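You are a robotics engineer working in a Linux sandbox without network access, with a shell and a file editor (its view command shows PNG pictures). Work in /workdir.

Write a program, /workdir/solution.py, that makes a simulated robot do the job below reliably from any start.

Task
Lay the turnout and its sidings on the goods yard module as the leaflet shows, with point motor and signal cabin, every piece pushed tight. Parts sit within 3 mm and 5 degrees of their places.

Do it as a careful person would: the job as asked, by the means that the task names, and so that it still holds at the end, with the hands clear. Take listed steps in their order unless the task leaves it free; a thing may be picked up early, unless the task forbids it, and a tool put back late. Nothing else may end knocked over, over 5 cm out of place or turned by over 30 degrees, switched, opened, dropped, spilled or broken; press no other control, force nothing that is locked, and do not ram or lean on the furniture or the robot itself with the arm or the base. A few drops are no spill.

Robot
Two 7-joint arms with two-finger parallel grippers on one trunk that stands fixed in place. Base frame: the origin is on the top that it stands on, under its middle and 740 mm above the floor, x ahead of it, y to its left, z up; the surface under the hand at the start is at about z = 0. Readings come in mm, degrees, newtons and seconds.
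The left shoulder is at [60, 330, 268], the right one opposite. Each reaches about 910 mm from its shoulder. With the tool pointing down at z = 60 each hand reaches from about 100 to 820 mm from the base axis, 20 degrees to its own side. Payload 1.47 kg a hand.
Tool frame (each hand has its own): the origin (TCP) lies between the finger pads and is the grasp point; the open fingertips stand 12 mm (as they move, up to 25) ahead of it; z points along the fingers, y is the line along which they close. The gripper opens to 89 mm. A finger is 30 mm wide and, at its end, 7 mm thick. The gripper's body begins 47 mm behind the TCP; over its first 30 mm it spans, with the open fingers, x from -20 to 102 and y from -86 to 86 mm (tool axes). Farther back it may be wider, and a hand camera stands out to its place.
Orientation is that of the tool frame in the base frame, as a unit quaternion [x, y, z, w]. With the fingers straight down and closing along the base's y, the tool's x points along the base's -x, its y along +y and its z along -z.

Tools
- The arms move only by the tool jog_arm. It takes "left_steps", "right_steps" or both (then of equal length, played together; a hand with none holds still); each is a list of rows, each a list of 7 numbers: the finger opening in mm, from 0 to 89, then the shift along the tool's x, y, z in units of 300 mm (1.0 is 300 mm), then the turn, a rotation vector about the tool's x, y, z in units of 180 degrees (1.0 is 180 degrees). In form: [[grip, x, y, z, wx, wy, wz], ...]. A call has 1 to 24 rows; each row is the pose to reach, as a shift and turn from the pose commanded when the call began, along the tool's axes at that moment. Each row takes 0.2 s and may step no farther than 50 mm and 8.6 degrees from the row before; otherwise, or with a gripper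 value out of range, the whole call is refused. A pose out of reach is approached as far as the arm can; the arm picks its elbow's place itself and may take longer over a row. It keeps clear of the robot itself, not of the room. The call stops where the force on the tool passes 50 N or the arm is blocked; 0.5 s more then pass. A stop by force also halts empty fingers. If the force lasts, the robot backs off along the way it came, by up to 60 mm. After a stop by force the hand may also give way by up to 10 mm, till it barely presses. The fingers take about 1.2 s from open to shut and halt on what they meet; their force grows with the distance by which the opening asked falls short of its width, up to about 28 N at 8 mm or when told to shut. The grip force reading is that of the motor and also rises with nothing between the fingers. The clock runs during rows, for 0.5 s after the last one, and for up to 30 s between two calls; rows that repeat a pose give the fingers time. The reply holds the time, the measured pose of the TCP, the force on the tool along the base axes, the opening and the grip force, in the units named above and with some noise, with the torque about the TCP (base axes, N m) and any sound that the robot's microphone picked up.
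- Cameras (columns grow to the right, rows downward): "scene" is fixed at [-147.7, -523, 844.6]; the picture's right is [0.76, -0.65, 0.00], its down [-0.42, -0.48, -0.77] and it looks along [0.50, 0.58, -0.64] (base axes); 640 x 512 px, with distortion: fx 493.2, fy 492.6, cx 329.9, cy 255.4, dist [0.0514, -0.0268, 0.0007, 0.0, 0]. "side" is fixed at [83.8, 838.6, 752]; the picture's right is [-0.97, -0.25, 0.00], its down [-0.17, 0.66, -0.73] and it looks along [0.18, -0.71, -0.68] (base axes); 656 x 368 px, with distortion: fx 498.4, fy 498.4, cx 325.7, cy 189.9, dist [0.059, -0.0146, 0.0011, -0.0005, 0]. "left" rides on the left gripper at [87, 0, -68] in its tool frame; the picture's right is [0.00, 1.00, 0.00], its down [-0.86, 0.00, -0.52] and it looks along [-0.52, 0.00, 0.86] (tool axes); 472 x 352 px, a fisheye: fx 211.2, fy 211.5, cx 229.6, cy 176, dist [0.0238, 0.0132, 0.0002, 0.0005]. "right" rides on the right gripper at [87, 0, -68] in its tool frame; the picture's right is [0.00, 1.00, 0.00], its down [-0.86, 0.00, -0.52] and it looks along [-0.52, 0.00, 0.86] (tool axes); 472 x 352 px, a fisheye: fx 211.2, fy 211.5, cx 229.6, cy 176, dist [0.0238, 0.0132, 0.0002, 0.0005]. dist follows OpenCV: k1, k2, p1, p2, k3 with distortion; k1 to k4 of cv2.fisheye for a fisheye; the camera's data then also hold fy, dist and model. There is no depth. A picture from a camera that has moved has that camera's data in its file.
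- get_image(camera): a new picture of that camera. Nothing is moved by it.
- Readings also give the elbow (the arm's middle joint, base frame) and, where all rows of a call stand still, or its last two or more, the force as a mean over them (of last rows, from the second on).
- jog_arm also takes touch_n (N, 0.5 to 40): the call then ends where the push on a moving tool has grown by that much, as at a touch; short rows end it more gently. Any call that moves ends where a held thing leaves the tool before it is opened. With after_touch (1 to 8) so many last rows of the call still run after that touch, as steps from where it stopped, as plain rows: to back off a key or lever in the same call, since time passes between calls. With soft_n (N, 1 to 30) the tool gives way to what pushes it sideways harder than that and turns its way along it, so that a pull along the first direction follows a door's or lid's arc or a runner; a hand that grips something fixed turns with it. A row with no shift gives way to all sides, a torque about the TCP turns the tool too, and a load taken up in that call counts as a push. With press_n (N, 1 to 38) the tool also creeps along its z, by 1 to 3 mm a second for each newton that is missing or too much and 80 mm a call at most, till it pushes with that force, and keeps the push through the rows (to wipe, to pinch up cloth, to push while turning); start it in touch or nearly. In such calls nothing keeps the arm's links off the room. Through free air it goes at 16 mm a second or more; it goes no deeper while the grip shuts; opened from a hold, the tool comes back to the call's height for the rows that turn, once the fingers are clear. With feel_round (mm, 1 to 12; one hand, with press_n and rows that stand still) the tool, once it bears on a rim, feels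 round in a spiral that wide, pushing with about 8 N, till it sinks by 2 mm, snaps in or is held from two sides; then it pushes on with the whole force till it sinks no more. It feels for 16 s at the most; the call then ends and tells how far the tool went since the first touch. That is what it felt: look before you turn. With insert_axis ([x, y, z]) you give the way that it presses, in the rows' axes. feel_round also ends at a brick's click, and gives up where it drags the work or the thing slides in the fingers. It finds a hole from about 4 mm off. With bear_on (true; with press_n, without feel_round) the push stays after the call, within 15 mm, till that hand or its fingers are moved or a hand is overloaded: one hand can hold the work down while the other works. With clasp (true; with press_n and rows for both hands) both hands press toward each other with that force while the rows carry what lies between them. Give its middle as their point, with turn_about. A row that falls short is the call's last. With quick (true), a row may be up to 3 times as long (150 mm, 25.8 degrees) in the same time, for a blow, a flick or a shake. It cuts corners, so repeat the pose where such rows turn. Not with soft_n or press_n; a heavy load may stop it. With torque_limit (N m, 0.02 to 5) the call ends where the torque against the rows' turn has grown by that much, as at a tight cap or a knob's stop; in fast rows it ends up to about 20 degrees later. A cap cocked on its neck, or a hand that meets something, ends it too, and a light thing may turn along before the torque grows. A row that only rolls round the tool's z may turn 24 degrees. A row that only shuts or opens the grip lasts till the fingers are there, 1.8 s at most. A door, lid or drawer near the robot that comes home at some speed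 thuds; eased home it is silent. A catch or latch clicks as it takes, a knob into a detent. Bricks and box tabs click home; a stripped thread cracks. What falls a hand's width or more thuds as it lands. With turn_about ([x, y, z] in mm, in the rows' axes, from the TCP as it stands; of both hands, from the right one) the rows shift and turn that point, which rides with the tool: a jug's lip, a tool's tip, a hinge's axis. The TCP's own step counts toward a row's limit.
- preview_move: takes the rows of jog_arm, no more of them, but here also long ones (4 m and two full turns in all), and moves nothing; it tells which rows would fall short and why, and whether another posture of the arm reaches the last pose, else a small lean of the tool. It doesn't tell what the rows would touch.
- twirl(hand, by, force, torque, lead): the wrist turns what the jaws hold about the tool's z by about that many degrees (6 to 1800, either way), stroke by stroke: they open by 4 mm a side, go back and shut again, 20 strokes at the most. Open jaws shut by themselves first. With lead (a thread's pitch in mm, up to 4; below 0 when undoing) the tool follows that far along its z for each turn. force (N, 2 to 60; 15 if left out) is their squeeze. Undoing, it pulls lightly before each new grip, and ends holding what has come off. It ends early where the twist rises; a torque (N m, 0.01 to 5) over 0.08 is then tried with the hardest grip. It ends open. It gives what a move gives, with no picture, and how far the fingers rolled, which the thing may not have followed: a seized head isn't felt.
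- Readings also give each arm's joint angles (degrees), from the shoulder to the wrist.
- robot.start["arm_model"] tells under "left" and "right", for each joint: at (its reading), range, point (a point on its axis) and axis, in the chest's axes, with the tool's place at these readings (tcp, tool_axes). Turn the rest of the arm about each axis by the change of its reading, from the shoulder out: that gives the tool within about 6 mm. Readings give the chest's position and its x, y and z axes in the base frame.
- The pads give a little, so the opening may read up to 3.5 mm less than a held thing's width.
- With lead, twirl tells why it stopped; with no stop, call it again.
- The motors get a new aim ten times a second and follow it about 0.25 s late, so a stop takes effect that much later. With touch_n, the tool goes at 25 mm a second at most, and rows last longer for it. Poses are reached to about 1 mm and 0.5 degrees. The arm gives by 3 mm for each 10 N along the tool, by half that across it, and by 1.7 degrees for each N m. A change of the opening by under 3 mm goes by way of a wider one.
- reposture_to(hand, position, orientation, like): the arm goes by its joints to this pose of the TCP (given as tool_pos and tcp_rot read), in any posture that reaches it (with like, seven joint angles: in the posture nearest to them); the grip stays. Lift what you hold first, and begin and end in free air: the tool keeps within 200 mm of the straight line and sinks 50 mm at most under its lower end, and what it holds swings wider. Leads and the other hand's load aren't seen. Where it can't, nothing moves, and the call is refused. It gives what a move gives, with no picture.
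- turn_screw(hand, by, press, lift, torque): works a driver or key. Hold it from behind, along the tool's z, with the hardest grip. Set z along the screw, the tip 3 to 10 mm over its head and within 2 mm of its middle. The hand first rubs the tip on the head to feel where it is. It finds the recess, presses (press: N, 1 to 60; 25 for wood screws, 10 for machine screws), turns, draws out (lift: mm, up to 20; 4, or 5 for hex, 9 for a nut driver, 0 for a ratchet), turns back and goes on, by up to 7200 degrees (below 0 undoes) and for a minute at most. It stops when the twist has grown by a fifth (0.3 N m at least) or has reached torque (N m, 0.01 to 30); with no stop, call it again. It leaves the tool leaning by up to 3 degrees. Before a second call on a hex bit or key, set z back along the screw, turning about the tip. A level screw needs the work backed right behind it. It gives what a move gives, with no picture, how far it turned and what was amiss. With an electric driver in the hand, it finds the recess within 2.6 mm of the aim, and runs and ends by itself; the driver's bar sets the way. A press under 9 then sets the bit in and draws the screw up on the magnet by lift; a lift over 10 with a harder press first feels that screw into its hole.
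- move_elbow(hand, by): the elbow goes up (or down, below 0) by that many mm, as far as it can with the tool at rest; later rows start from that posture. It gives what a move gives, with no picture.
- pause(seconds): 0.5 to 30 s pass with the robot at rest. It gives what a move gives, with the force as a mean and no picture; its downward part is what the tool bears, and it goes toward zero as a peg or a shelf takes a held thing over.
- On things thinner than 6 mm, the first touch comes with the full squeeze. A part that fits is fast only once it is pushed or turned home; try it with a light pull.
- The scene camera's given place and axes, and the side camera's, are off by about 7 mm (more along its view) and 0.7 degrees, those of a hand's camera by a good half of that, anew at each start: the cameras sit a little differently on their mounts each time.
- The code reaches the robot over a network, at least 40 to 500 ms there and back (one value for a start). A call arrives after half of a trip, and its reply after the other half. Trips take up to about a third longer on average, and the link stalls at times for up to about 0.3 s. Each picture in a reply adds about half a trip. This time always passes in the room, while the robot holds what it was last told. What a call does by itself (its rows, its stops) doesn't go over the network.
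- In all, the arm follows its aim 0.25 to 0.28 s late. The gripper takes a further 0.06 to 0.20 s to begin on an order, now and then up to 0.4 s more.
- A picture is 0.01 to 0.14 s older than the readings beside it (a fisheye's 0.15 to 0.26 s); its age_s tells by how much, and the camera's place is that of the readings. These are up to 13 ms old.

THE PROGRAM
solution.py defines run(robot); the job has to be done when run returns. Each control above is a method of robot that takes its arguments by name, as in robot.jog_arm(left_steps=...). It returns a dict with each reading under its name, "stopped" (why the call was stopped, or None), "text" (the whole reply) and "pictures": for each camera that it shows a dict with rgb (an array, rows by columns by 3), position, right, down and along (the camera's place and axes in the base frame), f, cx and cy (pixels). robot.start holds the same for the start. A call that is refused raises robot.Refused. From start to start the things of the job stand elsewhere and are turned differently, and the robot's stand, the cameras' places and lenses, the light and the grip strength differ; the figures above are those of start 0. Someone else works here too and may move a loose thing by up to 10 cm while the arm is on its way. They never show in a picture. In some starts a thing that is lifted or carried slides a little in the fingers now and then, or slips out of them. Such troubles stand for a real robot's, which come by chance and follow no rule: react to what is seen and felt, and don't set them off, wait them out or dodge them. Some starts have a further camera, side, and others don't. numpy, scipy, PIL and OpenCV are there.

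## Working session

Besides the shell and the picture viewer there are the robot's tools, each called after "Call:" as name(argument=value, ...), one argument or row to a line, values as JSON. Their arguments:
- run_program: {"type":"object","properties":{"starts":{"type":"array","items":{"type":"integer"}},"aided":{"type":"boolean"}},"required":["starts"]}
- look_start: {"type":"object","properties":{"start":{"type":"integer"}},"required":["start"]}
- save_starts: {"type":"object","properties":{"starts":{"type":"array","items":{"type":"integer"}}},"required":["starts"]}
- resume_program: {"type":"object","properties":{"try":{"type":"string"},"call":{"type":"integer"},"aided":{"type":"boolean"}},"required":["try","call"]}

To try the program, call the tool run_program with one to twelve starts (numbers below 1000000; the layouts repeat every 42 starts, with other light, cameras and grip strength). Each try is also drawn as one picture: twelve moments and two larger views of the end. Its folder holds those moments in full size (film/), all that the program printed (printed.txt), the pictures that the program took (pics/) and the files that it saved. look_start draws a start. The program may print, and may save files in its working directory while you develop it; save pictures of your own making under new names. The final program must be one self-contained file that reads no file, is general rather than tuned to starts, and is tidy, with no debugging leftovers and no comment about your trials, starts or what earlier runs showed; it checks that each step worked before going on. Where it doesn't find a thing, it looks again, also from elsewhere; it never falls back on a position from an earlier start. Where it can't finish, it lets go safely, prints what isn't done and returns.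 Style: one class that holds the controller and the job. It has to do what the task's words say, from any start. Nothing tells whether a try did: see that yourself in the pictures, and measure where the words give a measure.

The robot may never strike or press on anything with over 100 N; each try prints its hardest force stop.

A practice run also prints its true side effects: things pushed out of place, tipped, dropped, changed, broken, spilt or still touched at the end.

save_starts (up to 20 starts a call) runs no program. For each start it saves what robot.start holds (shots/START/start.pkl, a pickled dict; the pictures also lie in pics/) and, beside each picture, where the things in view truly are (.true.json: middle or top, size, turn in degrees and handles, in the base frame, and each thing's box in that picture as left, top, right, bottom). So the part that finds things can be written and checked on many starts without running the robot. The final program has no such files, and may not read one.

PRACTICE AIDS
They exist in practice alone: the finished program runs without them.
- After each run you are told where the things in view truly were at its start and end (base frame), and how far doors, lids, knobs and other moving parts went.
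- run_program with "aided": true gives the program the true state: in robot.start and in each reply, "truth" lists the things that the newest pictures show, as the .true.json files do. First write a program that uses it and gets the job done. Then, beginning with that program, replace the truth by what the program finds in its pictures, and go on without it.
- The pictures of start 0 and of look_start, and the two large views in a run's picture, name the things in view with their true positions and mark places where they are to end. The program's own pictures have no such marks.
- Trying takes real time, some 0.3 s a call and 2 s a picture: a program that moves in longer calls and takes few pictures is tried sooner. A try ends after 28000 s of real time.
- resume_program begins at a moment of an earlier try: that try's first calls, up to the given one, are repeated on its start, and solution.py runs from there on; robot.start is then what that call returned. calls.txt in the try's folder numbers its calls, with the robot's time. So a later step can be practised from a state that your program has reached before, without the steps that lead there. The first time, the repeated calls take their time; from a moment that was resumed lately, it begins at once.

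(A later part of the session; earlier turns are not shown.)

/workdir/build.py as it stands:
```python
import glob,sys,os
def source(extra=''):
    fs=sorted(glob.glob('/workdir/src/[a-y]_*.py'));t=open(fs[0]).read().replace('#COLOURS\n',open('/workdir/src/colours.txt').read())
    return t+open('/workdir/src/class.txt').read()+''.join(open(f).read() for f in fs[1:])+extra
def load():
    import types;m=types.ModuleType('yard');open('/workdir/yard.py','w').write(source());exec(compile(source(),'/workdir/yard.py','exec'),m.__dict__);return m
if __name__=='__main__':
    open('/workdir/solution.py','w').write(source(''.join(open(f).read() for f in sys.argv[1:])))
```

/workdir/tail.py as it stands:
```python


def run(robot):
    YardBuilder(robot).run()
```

```bash
cd /workdir && cat src/a_head.py; cat src/class.txt; cat src/tail.py
```

```text
"""Lays the goods yard module with the left arm: six track pieces, point motor, signal cabin.

Lengths are in mm, angles in degrees, poses are 4 x 4 matrices in the robot's base frame.
The board's frame has its origin under its middle, x towards its far edge and y towards its
fixed stub. Each part's own frame has these same axes once the part is in its place; a track
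piece has its origin under the middle of the end that carries the pins.
"""
import itertools
from types import SimpleNamespace

import cv2
import numpy as np
from scipy.optimize import least_squares
from scipy.spatial import cKDTree
from scipy.spatial.transform import Rotation

# The leaflet's steps in order, each with the part's place on the board.
PLACES = {
    'feeder': (16, 240.5),
    'turnout': (16, 176.5),
    'level crossing': (16, -61.5),
    'red buffer stop': (16, -117.5),
    'curve': (-11.1, -61.5),
    'concrete buffer stop': (-28, -201.5),
    'point motor': (49, 160.7),
    'signal cabin': (-32, 205.1),
}
LAST_CHECKS = ['red buffer stop', 'concrete buffer stop', 'point motor', 'signal cabin']
TRACK_LENGTH = {'stub': 44, 'feeder': 64, 'turnout': 238, 'level crossing': 56,
                'red buffer stop': 46, 'curve': 140, 'concrete buffer stop': 46}
TRACK_HEIGHT = 17
BRANCH_SLOPE = 1 / 6
PIN_LENGTH = 7
BOARD = np.array([62, 285, 12])  # half width, half length, thickness
SCREWS = [(x, y, 12.2) for x in (-52, 52) for y in (-275, 275)]
PEGS = [(x, y + side, 14.3) for x, y in (PLACES['point motor'], PLACES['signal cabin'])
        for side in (-11, 11)]
STUB = (16, 284.5, 12)
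VOXEL = 0.5

#COLOURS
MATERIALS = list(COLOURS)
TELLTALES = ['brass', 'green', 'red', 'yellow', 'rod']  # small, so they count threefold
FLOOR = 3  # a colour fit below this tells nothing

# The height map covers this corner and so many cells of 1 mm.
MAP_CORNER, MAP_SIZE = np.array([[-200, -500], [950, 1500]])
MARGINS = (1, 3, 6, 12)  # a pose's clearance is the number of these that it keeps sideways
CLUTTER_HEIGHT = 65  # taken for the things that are not of this job
POST_RADIUS = 64  # of the arms' feet and the trunk's pole
POST_BERTH = 78  # nearer to a post than this, the robot may decline to move
IDLE_ARM_RADIUS = 140
PARKED = (8, -35, 0, 92, 0, 122, -82)  # joint angles of the idle right arm, raised out of the way
FINGERS_DOWN = np.diag([-1., 1., -1., 1.])
# Palm, camera and wrist as pairs of corners in the tool's frame.
HAND_BOXES = [((-37, -38, -150), (37, 38, -47)), ((30, -25, -100), (104, 25, -47)),
              ((-50, -50, -250), (50, 50, -150))]
CLEARANCE = 12  # under the hand and its load on their way
HOVER = 60
RUN_UP = 26
ATTEMPTS = 14
TIP_HEIGHTS = (2.5, 6.5, 9.5)  # of the fingertips over the ground, from a deep to a shallow grip
# How a part may lie: upright, on either side, on either end, upside down.
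RESTS = [(0, 0, 0), (0, 90, 0), (0, -90, 0), (90, 0, 0), (-90, 0, 0), (0, 180, 0)]
# How a part may be put down on its way, and from what height if the fingers are then under it.
STOPOVERS = [(RESTS[0], 0), (RESTS[0], 10), (RESTS[1], 6), (RESTS[2], 6), (RESTS[3], 0)]
LEANS = (0, 15, -15, 30, -30, 45, 60)
BOARD_STANDS = [(-270, -90), (-250, 170), (225, 170), (215, 100), (245, -90), (195, -40)]  # y, yaw


class Trouble(Exception):
    """A step did not go as planned."""


def pose_of(shift=(0, 0, 0), turn=(0, 0, 0)):
    """Pose, or stack of poses, from a shift and a rotation vector."""
    shift, turn = np.broadcast_arrays(np.asarray(shift, float), np.asarray(turn, float))
    pose = np.zeros(shift.shape[:-1] + (4, 4))
    rotation = Rotation.from_rotvec(np.radians(turn).reshape(-1, 3)).as_matrix()
    pose[..., :3, :3] = rotation.reshape(shift.shape + (3,))
    pose[..., :3, 3], pose[..., 3, 3] = shift, 1
    return pose


def frame_of(axes, origin):
    return pose_of(origin, turn_of(np.transpose(axes)))


def turn_of(pose):
    return Rotation.from_matrix(pose[..., :3, :3]).as_rotvec(degrees=True)


def yawed(angle):
    return pose_of(turn=np.multiply.outer(angle, (0, 0, 1)))


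def raised(pose, height):
    return pose_of(np.multiply.outer(height, (0, 0, 1))) @ pose


def upward(pose):
    """That one of the pose's axes, or their opposites, which points up the most."""
    return max([*pose[:3, :3].T, *-pose[:3, :3].T], key=lambda axis: axis[2])


def pointing(yaw, lean):
    """A tool turned about the vertical and leant so that its camera rises."""
    return yawed(yaw) @ pose_of(turn=np.multiply.outer(lean, (0, 1, 0))) @ FINGERS_DOWN


def apply(pose, points):
    return np.atleast_2d(points) @ np.swapaxes(pose[..., :3, :3], -1, -2) + pose[..., None, :3, 3]


def length(vectors):
    return np.linalg.norm(vectors, axis=-1)


def distance(first, second):
    """How far two poses are apart, counting a degree as a millimetre."""
    change = np.linalg.inv(first) @ second
    return np.hypot(length(change[:3, 3]), length(turn_of(change)))


def grid(*axes):
    return np.stack(np.meshgrid(*axes, indexing='ij'), -1)


def fill(box, spacing):
    """Points all over a box that is given by two corners."""
    axes = [np.linspace(low, high, int(abs(high - low) / spacing) + 2) for low, high in zip(*box)]
    return grid(*axes).reshape(-1, 3)


def disc(radius):
    return cv2.getStructuringElement(cv2.MORPH_ELLIPSE, (2 * radius + 1,) * 2)


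class YardBuilder:
    """Finds the board and the parts with the left hand's camera and fits the parts in order."""

    def __init__(self, robot):
        self.robot, self.readings = robot, robot.start
        self.aim, self.opening = self.tool(), 89
        self.held, self.failures, self.close_views = None, [], []
        self.snaps = self.pops = 0

        self.lens = robot.start['pictures']['left']
        axes = [self.lens[axis] for axis in ('right', 'down', 'along')]
        self.mount = np.linalg.inv(self.tool()) @ frame_of(axes, self.lens['position'])

        chest = frame_of(robot.start['chest axes'], robot.start['chest position'])
        arm = {key: np.array(value) for key, value in robot.start['arm_model']['left'].items()}
        self.arm = SimpleNamespace(
            at=arm['at'], range=arm['range'], points=apply(chest, arm['point']),
            axes=arm['axis'] / length(arm['axis'])[:, None] @ chest[:3, :3].T,
            tool=chest @ frame_of(arm['tool_axes'], arm['tcp']))
        other_shoulder = robot.start['arm_model']['right']['point'][0]
        self.posts = np.vstack([self.arm.points[0], apply(chest, [(0, 0, 0), other_shoulder])])
        self.posts[:, 2] = 0

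        self.parts = {name: self.model(name) for name in ['stub', *PLACES]}
        self.board = self.table_tint = self.clutter = None
        self.ground = self.room = self.heights = None
cat: src/tail.py: No such file or directory
```

```bash
cd /workdir && cat src/d_find.py; cat dev.py; cat tail.py; cat t4.py
```

```text
    # ---------------------------------------------------------------- finding the parts

    def others(self, part):
        """Points all over the known parts but this one."""
        return np.vstack([apply(other.pose, other.fine[:, :3]) for other in self.parts.values()
                          if other is not part and other.pose is not None] + [np.zeros((0, 3))])

    def unexplained(self, view, part):
        """Mask of the pixels that show neither the robot nor another known part."""
        return view.clear * (1 - cv2.dilate(self.silhouette(view, self.others(part)), disc(1)))

    def evidence(self, view, part):
        """The view's material odds, in thousandths, where the part may show.

        A perched part also shows over other parts; there the odds are taken against these.
        """
        odds = self.material_odds(view)
        if not part.perched:
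            return np.int16(odds * (1000 * self.unexplained(view, part)))
        rival = np.zeros_like(view.clear)
        for other in self.parts.values():
            if other is not part and other.pose is not None:
                shape = self.silhouette(view, apply(other.pose, other.fine[:, :3]))
                likeliest = odds[np.unique(other.coarse[:, 6]).astype(int)].max(0)
                rival = np.maximum(rival, cv2.dilate(shape, disc(1)) * likeliest)
        return np.int16((odds - rival) * (1000 * view.clear))

    @staticmethod
    def lit(patches, pose):
        """The patches in their colours for this pose: a block's sides are pale if they face up."""
        patches, block = patches.copy(), patches[:, 6] == MATERIALS.index('block')
        upturned = patches[:, 3:6] @ pose[2, :3] > 0.35 * length(patches[:, 3:6])
        patches[block & upturned & (patches[:, 5] == 0), 6] = MATERIALS.index('plywood')
        patches[block & (patches[:, 5] < 0), 6] = MATERIALS.index('underside')
        return patches

    def visible(self, part, patches, pose, view):
        """Those patches that face the camera and are not hidden by the part itself."""
        rays = apply(np.linalg.inv(pose), self.eye(view)) - patches[:, :3]
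        facing = (rays * patches[:, 3:6]).sum(1) > 0
        patches, rays = patches[facing], rays[facing] / length(rays[facing])[:, None]
        start = patches[:, :3] + 0.3 * np.sign(patches[:, 3:6]) - part.corner
        cells = (start + np.arange(0.5, 30, 0.8)[:, None, None] * rays) // VOXEL
        cells = np.clip(cells.astype(int), 0, np.array(part.voxels.shape) - 1)
        return self.lit(patches[~part.voxels[tuple(cells.T)].any(1)], pose)

    def settle(self, part, poses, terrain):
        """The poses raised or lowered till the part just touches a height map, if one is given."""
        if terrain is None:
            return poses
        points = apply(poses, part.coarse[::3 if part.long else 1, :3])
        return raised(poses, (terrain[self.cells_of(points)] - points[..., 2]).max(-1))

    def support(self, view, odds, patches, poses):
        """Summed odds under the patches for each pose, and the pixels that they cover."""
        into_camera = np.float32(np.linalg.inv(view.tool @ self.mount) @ poses)
        patches = np.float32(patches)
        places = apply(into_camera, patches[:, :3])
        areas = patches[:, 3:6] @ np.swapaxes(into_camera[:, :3, :3], 1, 2)
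        covered = np.maximum(-np.einsum('ijk,ijk->ij', places, areas), 0)
        covered *= self.lens['f'] ** 2 / np.einsum('ijk,ijk->ij', places, places) ** 1.5
        where = self.pixels(places)
        height, width = view.clear.shape
        where = np.float32(np.clip(where, 0, (width - 1, height - 1)))
        counted = covered * cv2.remap(view.clear, where, None, cv2.INTER_NEAREST)
        where[..., 1] += height * patches[:, 6]
        found = cv2.remap(odds.reshape(-1, width), where, None, cv2.INTER_LINEAR)
        return (covered * found).sum(1) / 1000, counted.sum(1)

    def refine(self, part, pose, sights, spread, terrain=None, rough=False):
        """Best pose near a guess, given pairs of a view and its evidence.

        spread tells how far the part may be shifted along and turned about the base's axes.
        """
        free, mean = np.flatnonzero(spread), np.zeros(6)
        covariance = np.diag(np.square(spread, dtype=float)[free])
        pivot = pose_of(apply(pose, part.middle)[0])
        random = np.random.default_rng(0)

        def moved(change):
            change = pivot @ pose_of(change[..., :3], change[..., 3:]) @ np.linalg.inv(pivot)
            return self.settle(part, change @ pose, terrain)

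        def score(poses):
            return np.sum([self.support(view, odds, patches, poses)
                           for (view, odds), patches in zip(sights, shown)], 0)

        finest = part.medium if part.long else part.fine
        for skin in [part.coarse] if rough else [part.medium, finest]:
            shown = [self.visible(part, skin, moved(mean), view) for view, _ in sights]
            for _ in range(3 + 2 * len(free)):
                steps = np.zeros((6 * len(free), 6))
                steps[:, free] = random.multivariate_normal(0 * free, covariance, len(steps))
                steps = np.vstack([steps, -steps])
                spreads_off = length((mean + steps)[:, free] / np.take(spread, free))
                doubt = (5 if rough else 40) * spreads_off ** 2
                best = steps[np.argsort(doubt - score(moved(mean + steps))[0])[:2 * len(free)]]
                mean += best.mean(0)
                covariance = 0.55 * covariance + 0.45 * best[:, free].T @ best[:, free] / len(best)
        (total, _), pixels = score(np.array([moved(mean), pose]))
        return SimpleNamespace(pose=moved(mean), score=total, quality=total / (pixels.max() + 50))

    def occupied(self, views, points, unseen=0):
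        """For a two-dimensional array of points, the share of views that show a thing there."""
        votes, weights = np.zeros((2, *points.shape[:2]))
        for view in views:
            rays = points - self.eye(view)
            weight = self.sample(view, view.clear, points) * (rays[..., 2] / length(rays)) ** 4
            taken = cv2.blur(np.float32(self.material_odds(view)[0] > 0), (3, 3))
            votes += weight * self.sample(view, taken, points)
            weights += weight
        return np.float32((votes + 0.02 * unseen) / (weights + 0.02))

    def has_gone(self, part):
        """Whether the latest close views show bare ground where a loose part was."""
        if part.seated or part.pose is None:
            return False
        points = apply(part.pose, part.coarse[:, :3])[None]
        shares = [self.occupied([view], points, unseen=1).mean() for view in self.close_views]
        return min(shares, default=1) < 0.4

    def on_ground(self, points):
        """The points of the table or the board under these."""
        on_board = (abs(apply(np.linalg.inv(self.board), points)) < BOARD)[..., :2].all(-1)
        return np.concatenate([points[..., :2], BOARD[2] * on_board[..., None]], -1)

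    def resting(self, part, turn=(0, 0, 0)):
        """The part, turned so, lying on the ground with its middle over the origin."""
        pose = pose_of(turn=turn) @ pose_of(-part.middle)
        return raised(pose, -apply(pose, part.medium[:, :3])[:, 2].min())

    def crowding(self, view, part, pose):
        """How much of a ring around the part shows anything but ground and known parts."""
        shape = self.silhouette(view, apply(pose, part.fine[:, :3]))
        ring = (cv2.dilate(shape, disc(6)) > cv2.dilate(shape, disc(2))) & (view.clear > 0)
        strange = self.material_odds(view)[0] * self.unexplained(view, part) > 0.5
        return strange[ring].sum() / (ring.sum() + 1)

    def search(self, part, views, cells, blobs, rest, terrain=None):
        """Best fit of the part with its middle on one of the cells, which lie in numbered blobs.

        Given a terrain, the part is settled on it and may lean.
        """
        sights = [(view, self.evidence(view, part)) for view in views]
        ranks = length(cells[:, None] - [self.eye(view) for view in views]).argsort(1).argsort(1)
        turned = yawed(np.arange(0, 360, 6 if part.long else 15)) @ rest
        poses = np.array([self.settle(part, cell @ turned, terrain) for cell in pose_of(cells)])
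        lean = 0 if terrain is None else 15
        patches = self.lit(part.coarse[part.coarse[:, 3:6] @ rest[2, :3] > -1], rest)
        patches = patches[length(patches[:, 3:6]) > 6][::3 if part.long else 1]
        sums = np.zeros((2, *poses.shape[:2]))
        for (view, odds), rank in zip(sights, ranks.T):
            near = np.flatnonzero(rank < 3)
            for batch in (near[first:first + 20] for first in range(0, len(near), 20)):
                found = self.support(view, odds, patches, poses[batch].reshape(-1, 4, 4))
                sums[:, batch] += np.reshape(found, (2, -1, len(turned)))
        quality, fits = sums[0] / (sums[1] + 50), []
        while len(fits) < 5 and quality.max() > (fits[0].quality - 1 if fits else -np.inf):
            cell, yaw = np.unravel_index(quality.argmax(), quality.shape)
            near = [sight for sight, rank in zip(sights, ranks[cell]) if rank < 3]
            blob = np.flatnonzero(blobs == blobs[cell])
            yaws = yaw - np.arange(0, len(turned), len(turned) // (2 if part.long else 4))
            fit = max((self.refine(part, poses[blob[quality[blob, yaw].argmax()], yaw], near,
                                   (5, 5, 0, lean, lean, 6), terrain, rough=True) for yaw in yaws),
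                      key=lambda fit: fit.quality)
            fit.quality -= 4 * np.mean([self.crowding(view, part, fit.pose) for view, _ in near])
            fit.quality -= 0.7 * (self.room[self.cells_of(cells[cell])] == CLUTTER_HEIGHT)
            fits = sorted(fits + [fit], key=lambda fit: -fit.quality)
            quality[blob] = -np.inf
        return fits[0]

    def find_parts(self, views):
        """Finds the loose parts in a survey, surest first, and maps the other things about."""
        plan = self.on_ground(grid(np.arange(-10, 540, 3), np.arange(-330, 900, 3), [0])[:, :, 0])
        taken = cv2.blur(self.occupied(views, plan + (0, 0, 8)), (3, 3))
        across, along, _ = np.moveaxis(apply(np.linalg.inv(self.board), plan), -1, 0)
        taken[across > BOARD[0] - 5] = 0
        for part in self.parts.values():
            part.pose, part.perched = part.pose if part.seated else None, False
        for names in (['turnout'], ['curve'], PLACES, PLACES, PLACES):
            free = np.uint8((taken > 0.5) & (self.gap_to_parts(plan) > 4))
            depth = cv2.distanceTransform(free, cv2.DIST_L2, 3)
            ridge = (depth > cv2.dilate(depth, disc(2)) - 0.5) & (depth > 0) & (depth < 10)
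            ridge &= abs(along) < 400
            blobs = cv2.connectedComponents(free)[1][ridge]
            fits = [(self.search(part, views, plan[ridge], blobs, self.resting(part)), part)
                    for part in map(self.parts.get, names) if part.pose is None and ridge.any()]
            for fit, part in sorted(fits, key=lambda pair: -pair[0].quality):
                middle = apply(fit.pose, part.middle)
                needed = 0.2 if self.gap_to_last_seen(part, middle)[0] < 6 else 1.3
                if fit.quality > needed and self.gap_to_parts(middle)[0] > 5:
                    part.pose = part.last_seen = fit.pose
        for part in self.parts.values():
            if part.pose is None:
                near = part.last_seen is None or self.gap_to_last_seen(part, plan) < 140
                self.find_fallen(part, views, plan, taken * near * (along < BOARD[1]))
        self.clutter = plan[(taken > 0.65) & (self.gap_to_parts(plan) > 12)]
        self.map_room()

    def find_fallen(self, part, views, plan, taken):
        """Looks about the unexplained spots for a part that fell over, or onto the others."""
        free = np.uint8((taken > 0.2) & (self.gap_to_parts(plan) > 4))
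        cells = plan[::2, ::2][cv2.dilate(free, disc(3))[::2, ::2] > 0]
        part.perched, terrain = True, self.with_parts(self.ground, part)
        fits = [self.search(part, views, cells, cells[:, :2] // 40 @ (1000, 1),
                            self.resting(part, rest), terrain) for rest in RESTS if len(cells)]
        fit = max(fits, key=lambda fit: fit.quality, default=None)
        if fit and fit.quality > 0.15:
            part.pose = fit.pose

    @staticmethod
    def gap_to_last_seen(part, points):
        middle = np.inf if part.last_seen is None else apply(part.last_seen, part.middle)
        return length(points - middle)

    def gap_to_parts(self, points, but=None):
        """How far each point is from the nearest known part, seen from above."""
        return cKDTree(self.others(but)[:, :2]).query(points[..., :2], distance_upper_bound=20)[0]

    def sight(self, part, views, flips=(0,)):
        """Brings the part's pose up to date from close views; it has to be about where it was."""
        sights = [(view, self.evidence(view, part)) for view in views]
        centre = part.pose @ pose_of(part.middle)
        turns = pose_of(turn=np.outer(flips, upward(part.pose) @ centre[:3, :3]))
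        fit = max((self.refine(part, guess, sights, (3, 3, 0, 0, 0, 3))
                   for guess in centre @ turns @ pose_of(-part.middle)), key=lambda fit: fit.score)
        if fit.quality < (0.2 if part.perched else 0.8):
            raise Trouble(f'the {part.name} is not where it was')
        part.pose, self.close_views = fit.pose, views

    def find_rest(self, part, views):
        """Tells from close views on which of its sides the part lies, and whether it leans."""
        points, middle = apply(part.pose, part.coarse[:, :3]), apply(part.pose, part.middle)
        part.perched = (self.gap_to_parts(points, part) < 1).mean() > 0.15
        sights = [(view, self.evidence(view, part)) for view in views]
        steps, terrain = np.arange(-12, 13, 4), self.with_parts(self.ground, part)
        cells = self.on_ground(middle + grid(steps, steps, [0]).reshape(-1, 3))
        uneven = np.ptp(terrain[self.cells_of(points)]) > 5
        flat, leaning = [], []
        for rest in RESTS:
            if part.long and (rest[0] != 0) != (abs(part.pose[2, 1]) > 0.7):
                continue
            query = part, views, cells, np.zeros(len(cells)), self.resting(part, rest)
            flat.append(self.refine(part, self.search(*query).pose, sights, (3, 3, 0, 0, 0, 3)))
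            rough, lean = (self.search(*query, terrain), 10) if uneven else (flat[-1], 4)
            leaning.append(self.refine(part, rough.pose, sights, (3, 3, 0, lean, lean, 3), terrain))
        flat[0].score *= 1.03
        flat, leaning = (max(fits, key=lambda fit: fit.score) for fits in (flat, leaning))
        part.pose = (leaning if leaning.score > 1.07 * flat.score else flat).pose


import pickle, time
np.set_printoptions(suppress=True, linewidth=200, precision=1)
class Dev(YardBuilder):
    def __init__(s, robot):
        s.shots = []; s.out = open('log.txt', 'w'); s.tag = ''
        super().__init__(robot)
        class Spy:
            Refused = robot.Refused
            def __getattr__(_, n):
                def call(**k):
                    try: return getattr(robot, n)(**k)
                    except robot.Refused as e: s.say('   ??', k.get('position') and np.round(k['position']), str(e)[:200]); raise
                return call
        s.robot = Spy()
    def say(s, *a): print(*a, file=s.out, flush=True)
    def act(s, control, **k):
        aim = s.aim.copy()
        if control == 'jog_arm': r = k['left_steps'][-1]; aim = aim @ pose_of(np.array(r[1:4]) * 300, np.array(r[4:]) * 180)
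        old = s.readings
        try:
            ok = super().act(control, **k)
            if s.readings is old: s.say('   !! refused', control)
            return ok
        except Trouble as t: s.say('   !!', t); raise
        finally:
            l = s.readings; snd = [t.replace('(left hand): the force on the tool changed by as much as was asked; the commanded pose now','')[:150] for t in l['text'].split('\n') if not t.startswith(('left_', 'right_', 'chest', 'clock', 'left joints'))]
            if control != 'pause' or snd: s.say('  ', control[:3], '%.0f' % l['clock'], {a: b for a, b in k.items() if a in ('touch_n', 'press_n')} or '', l['left_tool_pos'], (s.tool() - aim)[:3, 3] if control == 'jog_arm' else (np.array(k['like']) - l[k['hand'] + '_joint angles']).__abs__().max().round() if 'like' in k else '', np.round(l['left_joint angles']).astype(int), 'F', l['left_wrist_force'], 'o', l['left_opening'], snd or '')
    def make_view(s, rgb, tool, opening):
        s.shots.append(dict(rgb=rgb, tool=tool, opening=opening, tag=s.tag, held=s.held and (s.held.part.name, s.held.pose), poses={n: p.pose for n, p in s.parts.items()}))
        v = super().make_view(rgb, tool, opening); v.n = len(s.shots) - 1; return v
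    def brief(s, p): return '%s(%.1f %.1f %.1f)' % (p.name[:3], *apply(p.pose, (p.fine[:, :3].min(0) + p.fine[:, :3].max(0)) / 2)[0, :2], np.degrees(np.arctan2(p.pose[1, 0], p.pose[0, 0]))) if p.pose is not None else p.name + ' NONE'
    def find_parts(s, *a, **k):
        super().find_parts(*a, **k); s.say('FOUND board', s.board[:2, 3], turn_of(s.board)[2].round(2), *[s.brief(p) for p in s.parts.values() if not p.seated])
    def refine(s, part, pose, sights, *a, **k):
        f = super().refine(part, pose, sights, *a, **k)
        if not k.get('rough'):
            d = np.linalg.inv(pose) @ f.pose; e = np.linalg.inv(s.place_of(part)) @ f.pose
            s.say(' fit', part.name[:3], [v.n for v, _ in sights], 'q%.2f s%.0f' % (f.quality, f.score), 'd', apply(d, part.middle)[0] - part.middle, turn_of(d), *(('off', apply(e, part.middle)[0] - part.middle, turn_of(e)[2].round(1)) if length(e[:3, 3]) < 40 else ()))
        return f
    def grasp(s, g):
        part = g.part; P = part.pose @ g.pose; s.say('GRASP', s.brief(part), 'yaw %.0f' % np.degrees(np.arctan2(-P[0, 1], P[1, 1])), 'lean %.0f' % np.degrees(np.arctan2(P[2, 0], -P[2, 2])), 'w%.1f o%.1f cost%.1f' % (g.width, g.gap, g.cost), g.centre, 'to', g.target[:2, 3])
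        super().grasp(g)
    def find_rest(s, part, views):
        super().find_rest(part, views); s.say('REST', part.pose[2, :3].round(2).tolist(), apply(part.pose, part.middle)[0], part.perched)
    def drag(s, part, spots):
        s.say('DRAG', s.brief(part)); super().drag(part, spots); s.say(' dragged to', s.brief(part))
    def glide(s, goal):
        ok = super().glide(goal)
        if not ok: s.say('GLIDEFAIL')
        return ok
    def fit(s, part, unsure):
        s.tag = part.name; s.say('==', part.name)
        try: super().fit(part, unsure)
        except Trouble as t: s.say('TROUBLE', t); raise
    def inspect(s, tol):
        s.tag = 'inspect'; s.say('== inspect'); super().inspect(tol); s.say('OFFSETS', *[s.offset_of(s.parts[n]) for n in LAST_CHECKS])
def resumed(robot, s):
    now = robot.start; robot.start = pickle.load(open(f'/workdir/shots/{s}/start.pkl', 'rb'))
    b = Dev(robot); b.readings = now; b.aim = b.tool(); return b
def dump(b):
    import resource
    b.say('cpu', time.process_time(), resource.getrusage(0).ru_maxrss // 1000)
    pickle.dump(dict(shots=b.shots, lens={k: v for k, v in b.lens.items() if k != 'rgb'}, mount=b.mount, board=b.board, tint=b.table_tint), open('shots.pkl', 'wb'))
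def run(robot):
    b = Dev(robot)
    try: b.run()
    finally: dump(b)


def run(robot):
    YardBuilder(robot).run()
# offline planning on the true layouts
from off import *
from lay import things
import types,sys
def offline(s):
    st=pickle.load(open(f'shots/{s}/start.pkl','rb'));r=types.SimpleNamespace(start=st)
    b=YardBuilder(r);L=things(s);T=truths(b,L)
    oil=[t['centre'] for t in L if t['name'].startswith('oil')]
    if oil: bx,by=(390 if oil[0][0]<415 else 440),oil[0][1]-84-285+0
    else:
        ab=[t['centre'] for t in L if 'footing' in t['name']];bx,by=440,max(a[1] for a in ab)+381
    b.board=pose_of((bx,by,0));b.parts['stub'].pose=b.board@pose_of(STUB)
    for n in PLACES: b.parts[n].pose=T[n]
    b.map_room();return b
def d(g):
    if not g: return 'NONE'
    P=g.part.pose@g.pose;return 'L%d w%.0f+%.0f c%.1f'%(np.degrees(np.arccos(-P[2,2].clip(-1,1)))*np.sign(P[2,0]+1e-9)+.1,g.width,g.gap-g.width,g.cost)
if __name__=='__main__':
  for s in map(int,sys.argv[1:]):
    b=offline(s);out=[];t=time.time()
    for n in PLACES:
        p=b.parts[n];pl=b.place_of(p);tg=pl@pose_of((-RUN_UP/6*(n=='curve'),-RUN_UP,0)) if n in TRACK_LENGTH else pl
        b.map_heights(p);G=b.carrying_grips(p,p.pose);g=b.choose_grip(G,p.pose,tg,p.middle)
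        if not g or g.cost>4.5:
            o=n[:3]+' '+d(g)
            if not g or g.cost>6: o+=' aside '+d(b.detour(p,G,tg))
            out.append(o)
        if n in TRACK_LENGTH:
            p.pose=tg;g=b.choose_grip(b.pushing_grips(p),p.pose,pl,np.array([0,-24,0]))
            if not g or s==0 or g.cost>6: out.append(n[:3]+' push '+d(g)+(' s%.0f'%g.centre[1] if g else ''))
        p.pose=pl
    print(s,'%.0fs'%(time.time()-t),' | '.join(out),flush=True)
```

```bash
cd /workdir && cat src/c_camera.py; ls runs/044_start37/pics | grep png | head -45 | tr '\n' ' '; cat runs/044_start37/pics/405_left.json; nproc; free -g
```

```text
    # ---------------------------------------------------------------- the hand's camera

    def pixels(self, points):
        """Where points given in the camera's frame appear in its fisheye picture."""
        radius = np.hypot(points[..., 0], points[..., 1]) + 1e-6
        angle = np.arctan2(radius, points[..., 2])
        square, (k1, k2, k3, k4) = angle * angle, map(float, self.lens['dist'])
        scale = angle * (1 + square * (k1 + square * (k2 + square * (k3 + square * k4)))) / radius
        return np.stack([points[..., 0] * scale * self.lens['f'] + self.lens['cx'],
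                         points[..., 1] * scale * self.lens['fy'] + self.lens['cy']], -1)

    def project(self, view, points):
        camera = view.tool @ self.mount
        return self.pixels((points - camera[:3, 3]) @ camera[:3, :3])

    def eye(self, view):
        return (view.tool @ self.mount)[:3, 3]

    def sample(self, view, image, points):
        """The image's values at a two-dimensional array of points in the room."""
        where = self.project(view, points).astype(np.float32)
        return cv2.remap(image, where, None, cv2.INTER_LINEAR)

    def make_view(self, rgb, tool, opening):
        """A picture as brightness and two tints, with the hand's state when it was taken."""
        red, green, blue = np.log(rgb.astype(np.float32) + 8).transpose(2, 0, 1)
        colour = np.dstack([green, red - blue, green - (red + blue) / 2])
        view = SimpleNamespace(tool=tool, opening=opening, colour=colour, odds=None)
        self.mark_clear(view)
        return view

    def mark_clear(self, view):
        """Marks the pixels that show neither the robot nor the rim of the lens."""
        rows, columns = np.indices(view.colour.shape[:2])
        down = (rows - self.lens['cy']) / self.lens['f']
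        right = (columns - self.lens['cx']) / self.lens['f']
        clear = ((np.hypot(down, right) < 1) & (down < 0.55)).astype(np.uint8)
        bodies = [apply(view.tool, fill(box, 8)) for box in self.finger_boxes(view.opening)]
        rings = apply(yawed(np.arange(0, 360, 15)), [(POST_RADIUS, 0, z) for z in (0, 60, 120)])
        bodies += [rings.reshape(-1, 3) + post for post in self.posts]
        for body in bodies:
            points = apply(np.linalg.inv(view.tool @ self.mount), body)
            if (points[:, 2] > 0).any():
                outline = cv2.convexHull(self.pixels(points[points[:, 2] > 0]).astype(np.int32))
                cv2.fillConvexPoly(clear, outline, 0)
        view.clear = cv2.erode(clear, disc(2), borderValue=0).astype(np.float32)

    def relative_colour(self, view):
        """The picture with the table's tint and the local light level taken out."""
        colour = view.colour - np.float32([0, *self.table_tint])
        light, tint, green = cv2.resize(colour, None, fx=0.25, fy=0.25,
                                        interpolation=cv2.INTER_AREA).transpose(2, 0, 1)
        ground = (abs(tint + 0.08) < 0.17) & (abs(green + 0.02) < 0.06) & (view.clear[::4, ::4] > 0)
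        level = overall = np.percentile(light[ground] if ground.any() else light, 65)
        for _ in range(3):
            weight = (ground & (light > level - 0.22)).astype(np.float32)
            level = ((cv2.GaussianBlur(weight * light, (0, 0), 6) + 0.01 * overall)
                     / (cv2.GaussianBlur(weight, (0, 0), 6) + 0.01))
        colour[..., 0] -= cv2.resize(level, colour.shape[1::-1])
        return colour

    def material_odds(self, view):
        """For each material and pixel, the log odds of that material against bare ground.

        The first layer instead holds the odds of anything at all but bare ground.
        """
        if view.odds is None:
            colour = self.relative_colour(view)

            def density(share, mean, spread):
                miss = (((colour - np.float32(mean)) / np.float32(spread)) ** 2).sum(-1)
                return np.float32(share / np.prod(spread)) / (1 + miss / 6) ** 4.5

            fit = [sum(density(*shade) for shade in shades) for shades in COLOURS.values()]
            top = grid(np.linspace(-1, 1, 130), np.linspace(-1, 1, 600), [1]).reshape(-1, 3) * BOARD
            on_board = self.silhouette(view, apply(self.board, top))
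            on_board = np.clip(cv2.blur(on_board, (5, 5)), 0.002, 0.998)
            ground = on_board * fit[1] + (1 - on_board) * fit[0]
            view.odds = np.array([np.float16(np.log((layer + FLOOR) / (ground + FLOOR)).clip(-3, 3))
                                  for layer in [60, *fit[1:]]])
            view.odds[[MATERIALS.index(material) for material in TELLTALES]] *= 3
        return view.odds

    def silhouette(self, view, points):
        mask = np.zeros(view.clear.shape, np.float32)
        column, row = np.round(self.project(view, points)).astype(int).T
        inside = (row >= 0) & (row < mask.shape[0]) & (column >= 0) & (column < mask.shape[1])
        mask[row[inside], column[inside]] = 1
        return cv2.morphologyEx(mask, cv2.MORPH_CLOSE, np.ones((5, 5), np.uint8))

    def find_spot(self, view, point, sign, reach):
        """Pixel of a brass peg (sign 1) or a bluish screw (sign -1) near a point, or None."""
        steps = np.arange(-reach - 8, reach + 8.1, 0.5)
        offsets = grid(steps, steps, [0])[:, :, 0]
        ray = point - self.eye(view)
        if -ray[2] < 0.72 * length(ray) or self.sample(view, view.clear, point + offsets).min() < 1:
            return None
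        tint = sign * self.sample(view, view.colour, point + offsets)[..., 1]
        tint = cv2.GaussianBlur(tint, (0, 0), 2)
        ring = disc(14) - np.pad(disc(11), 3)
        contrast = (tint - cv2.dilate(tint, ring)) * (length(offsets) <= reach)
        peak = np.unravel_index(contrast.argmax(), contrast.shape)
        if contrast[peak] < 0.03:
            return None
        distance = length(offsets - offsets[peak])
        tint -= np.median(tint[(distance > 5.5) & (distance < 7)])
        weight = np.clip(tint / tint[peak] - 0.25, 0, 0.4) * (distance < 5.5)
        return self.project(view, point + np.tensordot(weight, offsets) / weight.sum())

    def find_table_tint(self, views):
        patch = grid(np.arange(130, 300, 3), np.arange(-100, 350, 3), [0])[:, :, 0]
        self.table_tint = np.median(np.vstack([
            self.sample(view, view.colour, patch)[self.sample(view, view.clear, patch) == 1]
            for view in views]), 0)[1:]

    def find_board(self, views):
        """Rough pose of the board, from a rectangle of its colour seen from above."""
        plan = grid(np.arange(150, 650, 2), np.arange(-450, 950, 2), [BOARD[2]])[:, :, 0]
        total = weights = 1e-3
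        for view in views:
            tint = cv2.GaussianBlur(view.colour, (0, 0), 1)[..., 1:] - self.table_tint
            alike = np.exp(-(((tint - COLOURS['board'][0][1][1:]) / (0.07, 0.04)) ** 2).sum(-1))
            rays = plan - self.eye(view)
            weight = self.sample(view, view.clear, plan) * (rays[..., 2] / length(rays)) ** 6
            total, weights = total + weight * self.sample(view, alike, plan), weights + weight
        evidence = np.float32(total / weights - 0.5) * (weights > 0.02)
        around = grid(np.arange(-190, 191, 2), np.arange(-310, 311, 2), [0])[:, :, 0]
        fits = []
        for yaw in np.arange(-20, 20.1, 0.5):
            outside = (abs(around @ yawed(yaw)[:3, :3]) - BOARD)[..., :2].max(-1)
            kernel = np.float32(np.clip(-outside, -1, 1) * (outside < 10))
            match = cv2.filter2D(evidence, -1, kernel / abs(kernel).sum(),
                                 borderType=cv2.BORDER_CONSTANT)
            fits.append((2 * match.max(), *plan.reshape(-1, 3)[match.argmax(), :2], yaw))
        quality, x, y, yaw = max(fits)
        self.board = pose_of((x, y, 0), (0, 0, yaw))
        return quality > 0.5

    def calibrate(self, views):
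        """Fits the board's pose and the camera's mount together to the screws and pegs."""
        marks, board, mount = np.array(SCREWS + PEGS), self.board, self.mount

        def misses(change):
            self.mount = mount @ pose_of(change[:3], change[3:6])
            self.board = board @ pose_of((*change[6:8], 0), (0, 0, change[8]))
            places = apply(self.board, marks)
            errors = [self.project(view, places[mark]) - pixel for view, mark, pixel in sightings]
            return np.concatenate(errors + [change[:3] / 20, change[3:6] / 2, change[6:] / 100])

        change, signs = np.zeros(9), [-1] * len(SCREWS) + [1] * len(PEGS)
        for reach in (11, 5, 3):
            sightings = [(view, mark, self.find_spot(view, place, signs[mark], reach))
                         for view in views for mark, place in enumerate(apply(self.board, marks))]
            sightings = [sighting for sighting in sightings if sighting[2] is not None]
            change = least_squares(misses, change, loss='soft_l1', f_scale=0.3).x
            errors = misses(change)
        for view in views:
            self.mark_clear(view)
        return len(sightings) >= 24 and np.median(abs(errors)) < 0.5

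    @staticmethod
    def fingertip(opening):
        """How far the fingertips stand ahead of the TCP; their links swing as they close."""
        return np.sqrt(55 ** 2 - (opening / 2 - 9) ** 2) - 29.7

    def finger_boxes(self, opening):
        """Pad, rib, link and knuckle of both fingers as pairs of corners in the tool's frame."""
        tip, inner = self.fingertip(opening), opening / 2
        return [((-half, side * near, tip - top), (half, side * far, tip - bottom))
                for half, near, far, bottom, top in ((15, inner, inner + 7.5, 0, 38),
                                                     (9, inner + 7, inner + 13.5, 8, 38),
                                                     (16, inner + 2, inner + 22, 38, 53),
                                                     (18, inner + 4, inner + 40, 51, 75))
                for side in (1, -1)]

000_left.png 000_right.png 000_scene.png 000_side.png 006_left.png 009_left.png 013_left.png 016_left.png 020_left.png 023_left.png 027_left.png 031_left.png 035_left.png 038_left.png 042_left.png 046_left.png 049_left.png 053_left.png 056_left.png 061_left.png 081_left.png 092_left.png 096_left.png 099_left.png 104_left.png 118_left.png 129_left.png 132_left.png 136_left.png 141_left.png 158_left.png 168_left.png 172_left.png 175_left.png 180_left.png 197_left.png 207_left.png 210_left.png 213_left.png 221_left.png 224_left.png 227_left.png 230_left.png 233_left.png 237_left.png {"position": [247.8, 717.9, 270.8], "right": [1.0, 0.0023, 0.0029], "down": [0.001, -0.9319, 0.3627], "along": [0.0035, -0.3627, -0.9319], "f": 211.2, "cx": 229.6, "cy": 176.0, "fy": 211.5, "dist": [0.0238, 0.0132, 0.0002, 0.0005], "model": "fisheye", "age_s": 0.178}2
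               total        used        free      shared  buff/cache   available
Mem:               3           0           3           0           0           3
Swap:              0           0           0
```

```bash
cd /workdir && ls shots | tr '\n' ' '; cat off.py | head -40; python - <<'E'
import json,glob
for f in sorted(glob.glob('/workdir/runs/044_start37/pics/*_left.json')):
    j=json.load(open(f))
    if j['position'][2]>255: print(f[-13:-10],j['position'],end='; ')
E
```

```text
0 1 10 11 12 13 14 15 16 17 18 19 2 20 21 22 23 24 25 26 27 28 29 3 4 5 6 7 8 88 9 import build,pickle,numpy as np,cv2,time
from scipy.spatial.transform import Rotation as Rot
Y=build.load();globals().update({k:v for k,v in Y.__dict__.items() if not k.startswith('__')})
np.set_printoptions(suppress=True,linewidth=200)
TN=dict(zip(('feeder','turnout','level','red','curved','concrete','point','signal'),PLACES))
def toolpose(p): return pose_of(p['left_tool_pos'],Rot.from_quat(p['left_tcp_rot']).as_rotvec(degrees=True))
_models={}
def blank(p):
    import copy
    b=YardBuilder.__new__(YardBuilder);b.lens=p;b.posts=np.array([[60,330,0],[0,0,0.]])
    c=np.eye(4);c[:3]=np.array([p['right'],p['down'],p['along'],p['position']]).T
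    b.mount=np.linalg.inv(toolpose(p))@c;b.mount=pose_of(b.mount[:3,3],turn_of(b.mount))
    if not _models: _models.update({n:b.model(n) for n in [*PLACES,'stub']})
    b.parts={n:copy.copy(m) for n,m in _models.items()}
    return b
def views_of(b,S): return {k:b.make_view(p['rgb'],toolpose(p),p['left_opening']) for k,p in S.items() if p['model']=='fisheye'}
def truthpose(b,t):
    n=TN[t['name'].split()[0]];P=b.parts[n].fine[:,:3];c=(P.min(0)+P.max(0))/2
    T=pose_of([*t['centre'][:2],t['foot_top_z'][0]],(0,0,t['yaw']+(90 if n[:3] in('poi','sig') else 0)))
    return T@pose_of([-c[0],-c[1],0])
def truths(b,L): return {TN[t['name'].split()[0]]:truthpose(b,t) for t in L if t['name'].split()[0] in TN and 'cloth' not in t['name']}
def setup(s):
    S=pickle.load(open(f'runs/014_start{s}/shots.pkl','rb'));b=blank(S['s0']);V=views_of(b,S);sv=[V[f's{i}'] for i in range(6)]
    b.find_table_tint(sv);ok=b.find_board(sv);ok2=b.calibrate([v for k,v in V.items() if len(k)==2])
    T=truths(b,[t for p in S.values() for t in p['truth']])
    return b,S,V,T,(ok,ok2)
if __name__=='__main__':
    for s in (0,2,5,10,16,22):
        t=time.time();b,S,V,T,ok=setup(s);print(s,ok,b.board[:2,3].round(2),turn_of(b.board)[2].round(2),b.mount[:3,3].round(1),round(time.time()-t,1))
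    ims=[]
    for k in ('s3','red','l1'):
        im=S[k]['rgb'][...,::-1]*(0.5+0.5*V[k].clear[...,None]);im=np.ascontiguousarray(im.astype(np.uint8));im[V[k].clear==0,0]+=90;ims.append(im)
    S1=pickle.load(open('runs/013_start1/shots.pkl','rb'));b=blank(S1['end0']);V=views_of(b,S1)
    for k in ('point_closed','signal_closed','signal_above'):
        im=S1[k]['rgb'][...,::-1]*(1+0.*V[k].clear[...,None]);im=np.ascontiguousarray(im.astype(np.uint8));im[V[k].clear==0,0]+=60;ims.append(im)
    from mont import mont;mont(ims,3,1.2)
000 [-17.8, 730.5, 402.3]; 006 [290.8, 720.2, 300.6]; 009 [290.7, 590.2, 300.1]; 013 [290.7, 460.4, 300.2]; 016 [290.4, 330.8, 300.0]; 020 [290.5, 201.6, 300.5]; 023 [291.0, 71.8, 300.4]; 027 [290.5, -59.1, 299.6]; 221 [249.0, 718.1, 270.9]; 224 [249.0, 587.6, 271.3]; 227 [248.1, 458.0, 271.2]; 230 [248.0, 327.7, 271.5]; 233 [248.7, 198.3, 270.7]; 237 [248.1, 67.5, 271.9]; 240 [249.1, -62.0, 271.2]; 405 [247.8, 717.9, 270.8]; 408 [247.4, 587.9, 270.9]; 411 [247.7, 458.1, 271.0]; 414 [248.1, 327.4, 270.8]; 417 [248.4, 197.7, 271.5]; 420 [248.6, 68.6, 271.3]; 423 [248.2, -61.7, 270.8]; 514 [328.7, 717.5, 281.3]; 517 [328.6, 587.1, 281.3]; 520 [328.5, 457.3, 281.0]; 523 [328.0, 327.6, 281.1]; 527 [328.0, 198.2, 280.8]; 530 [328.1, 68.3, 281.1]; 533 [328.2, -61.5, 280.7]; 
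```

Call:
save_starts(
  starts=[37],
)

```text
shots/37: start.pkl, pics/000_scene.true.json, pics/000_right.true.json, pics/000_left.true.json, pics/000_side.true.json
```

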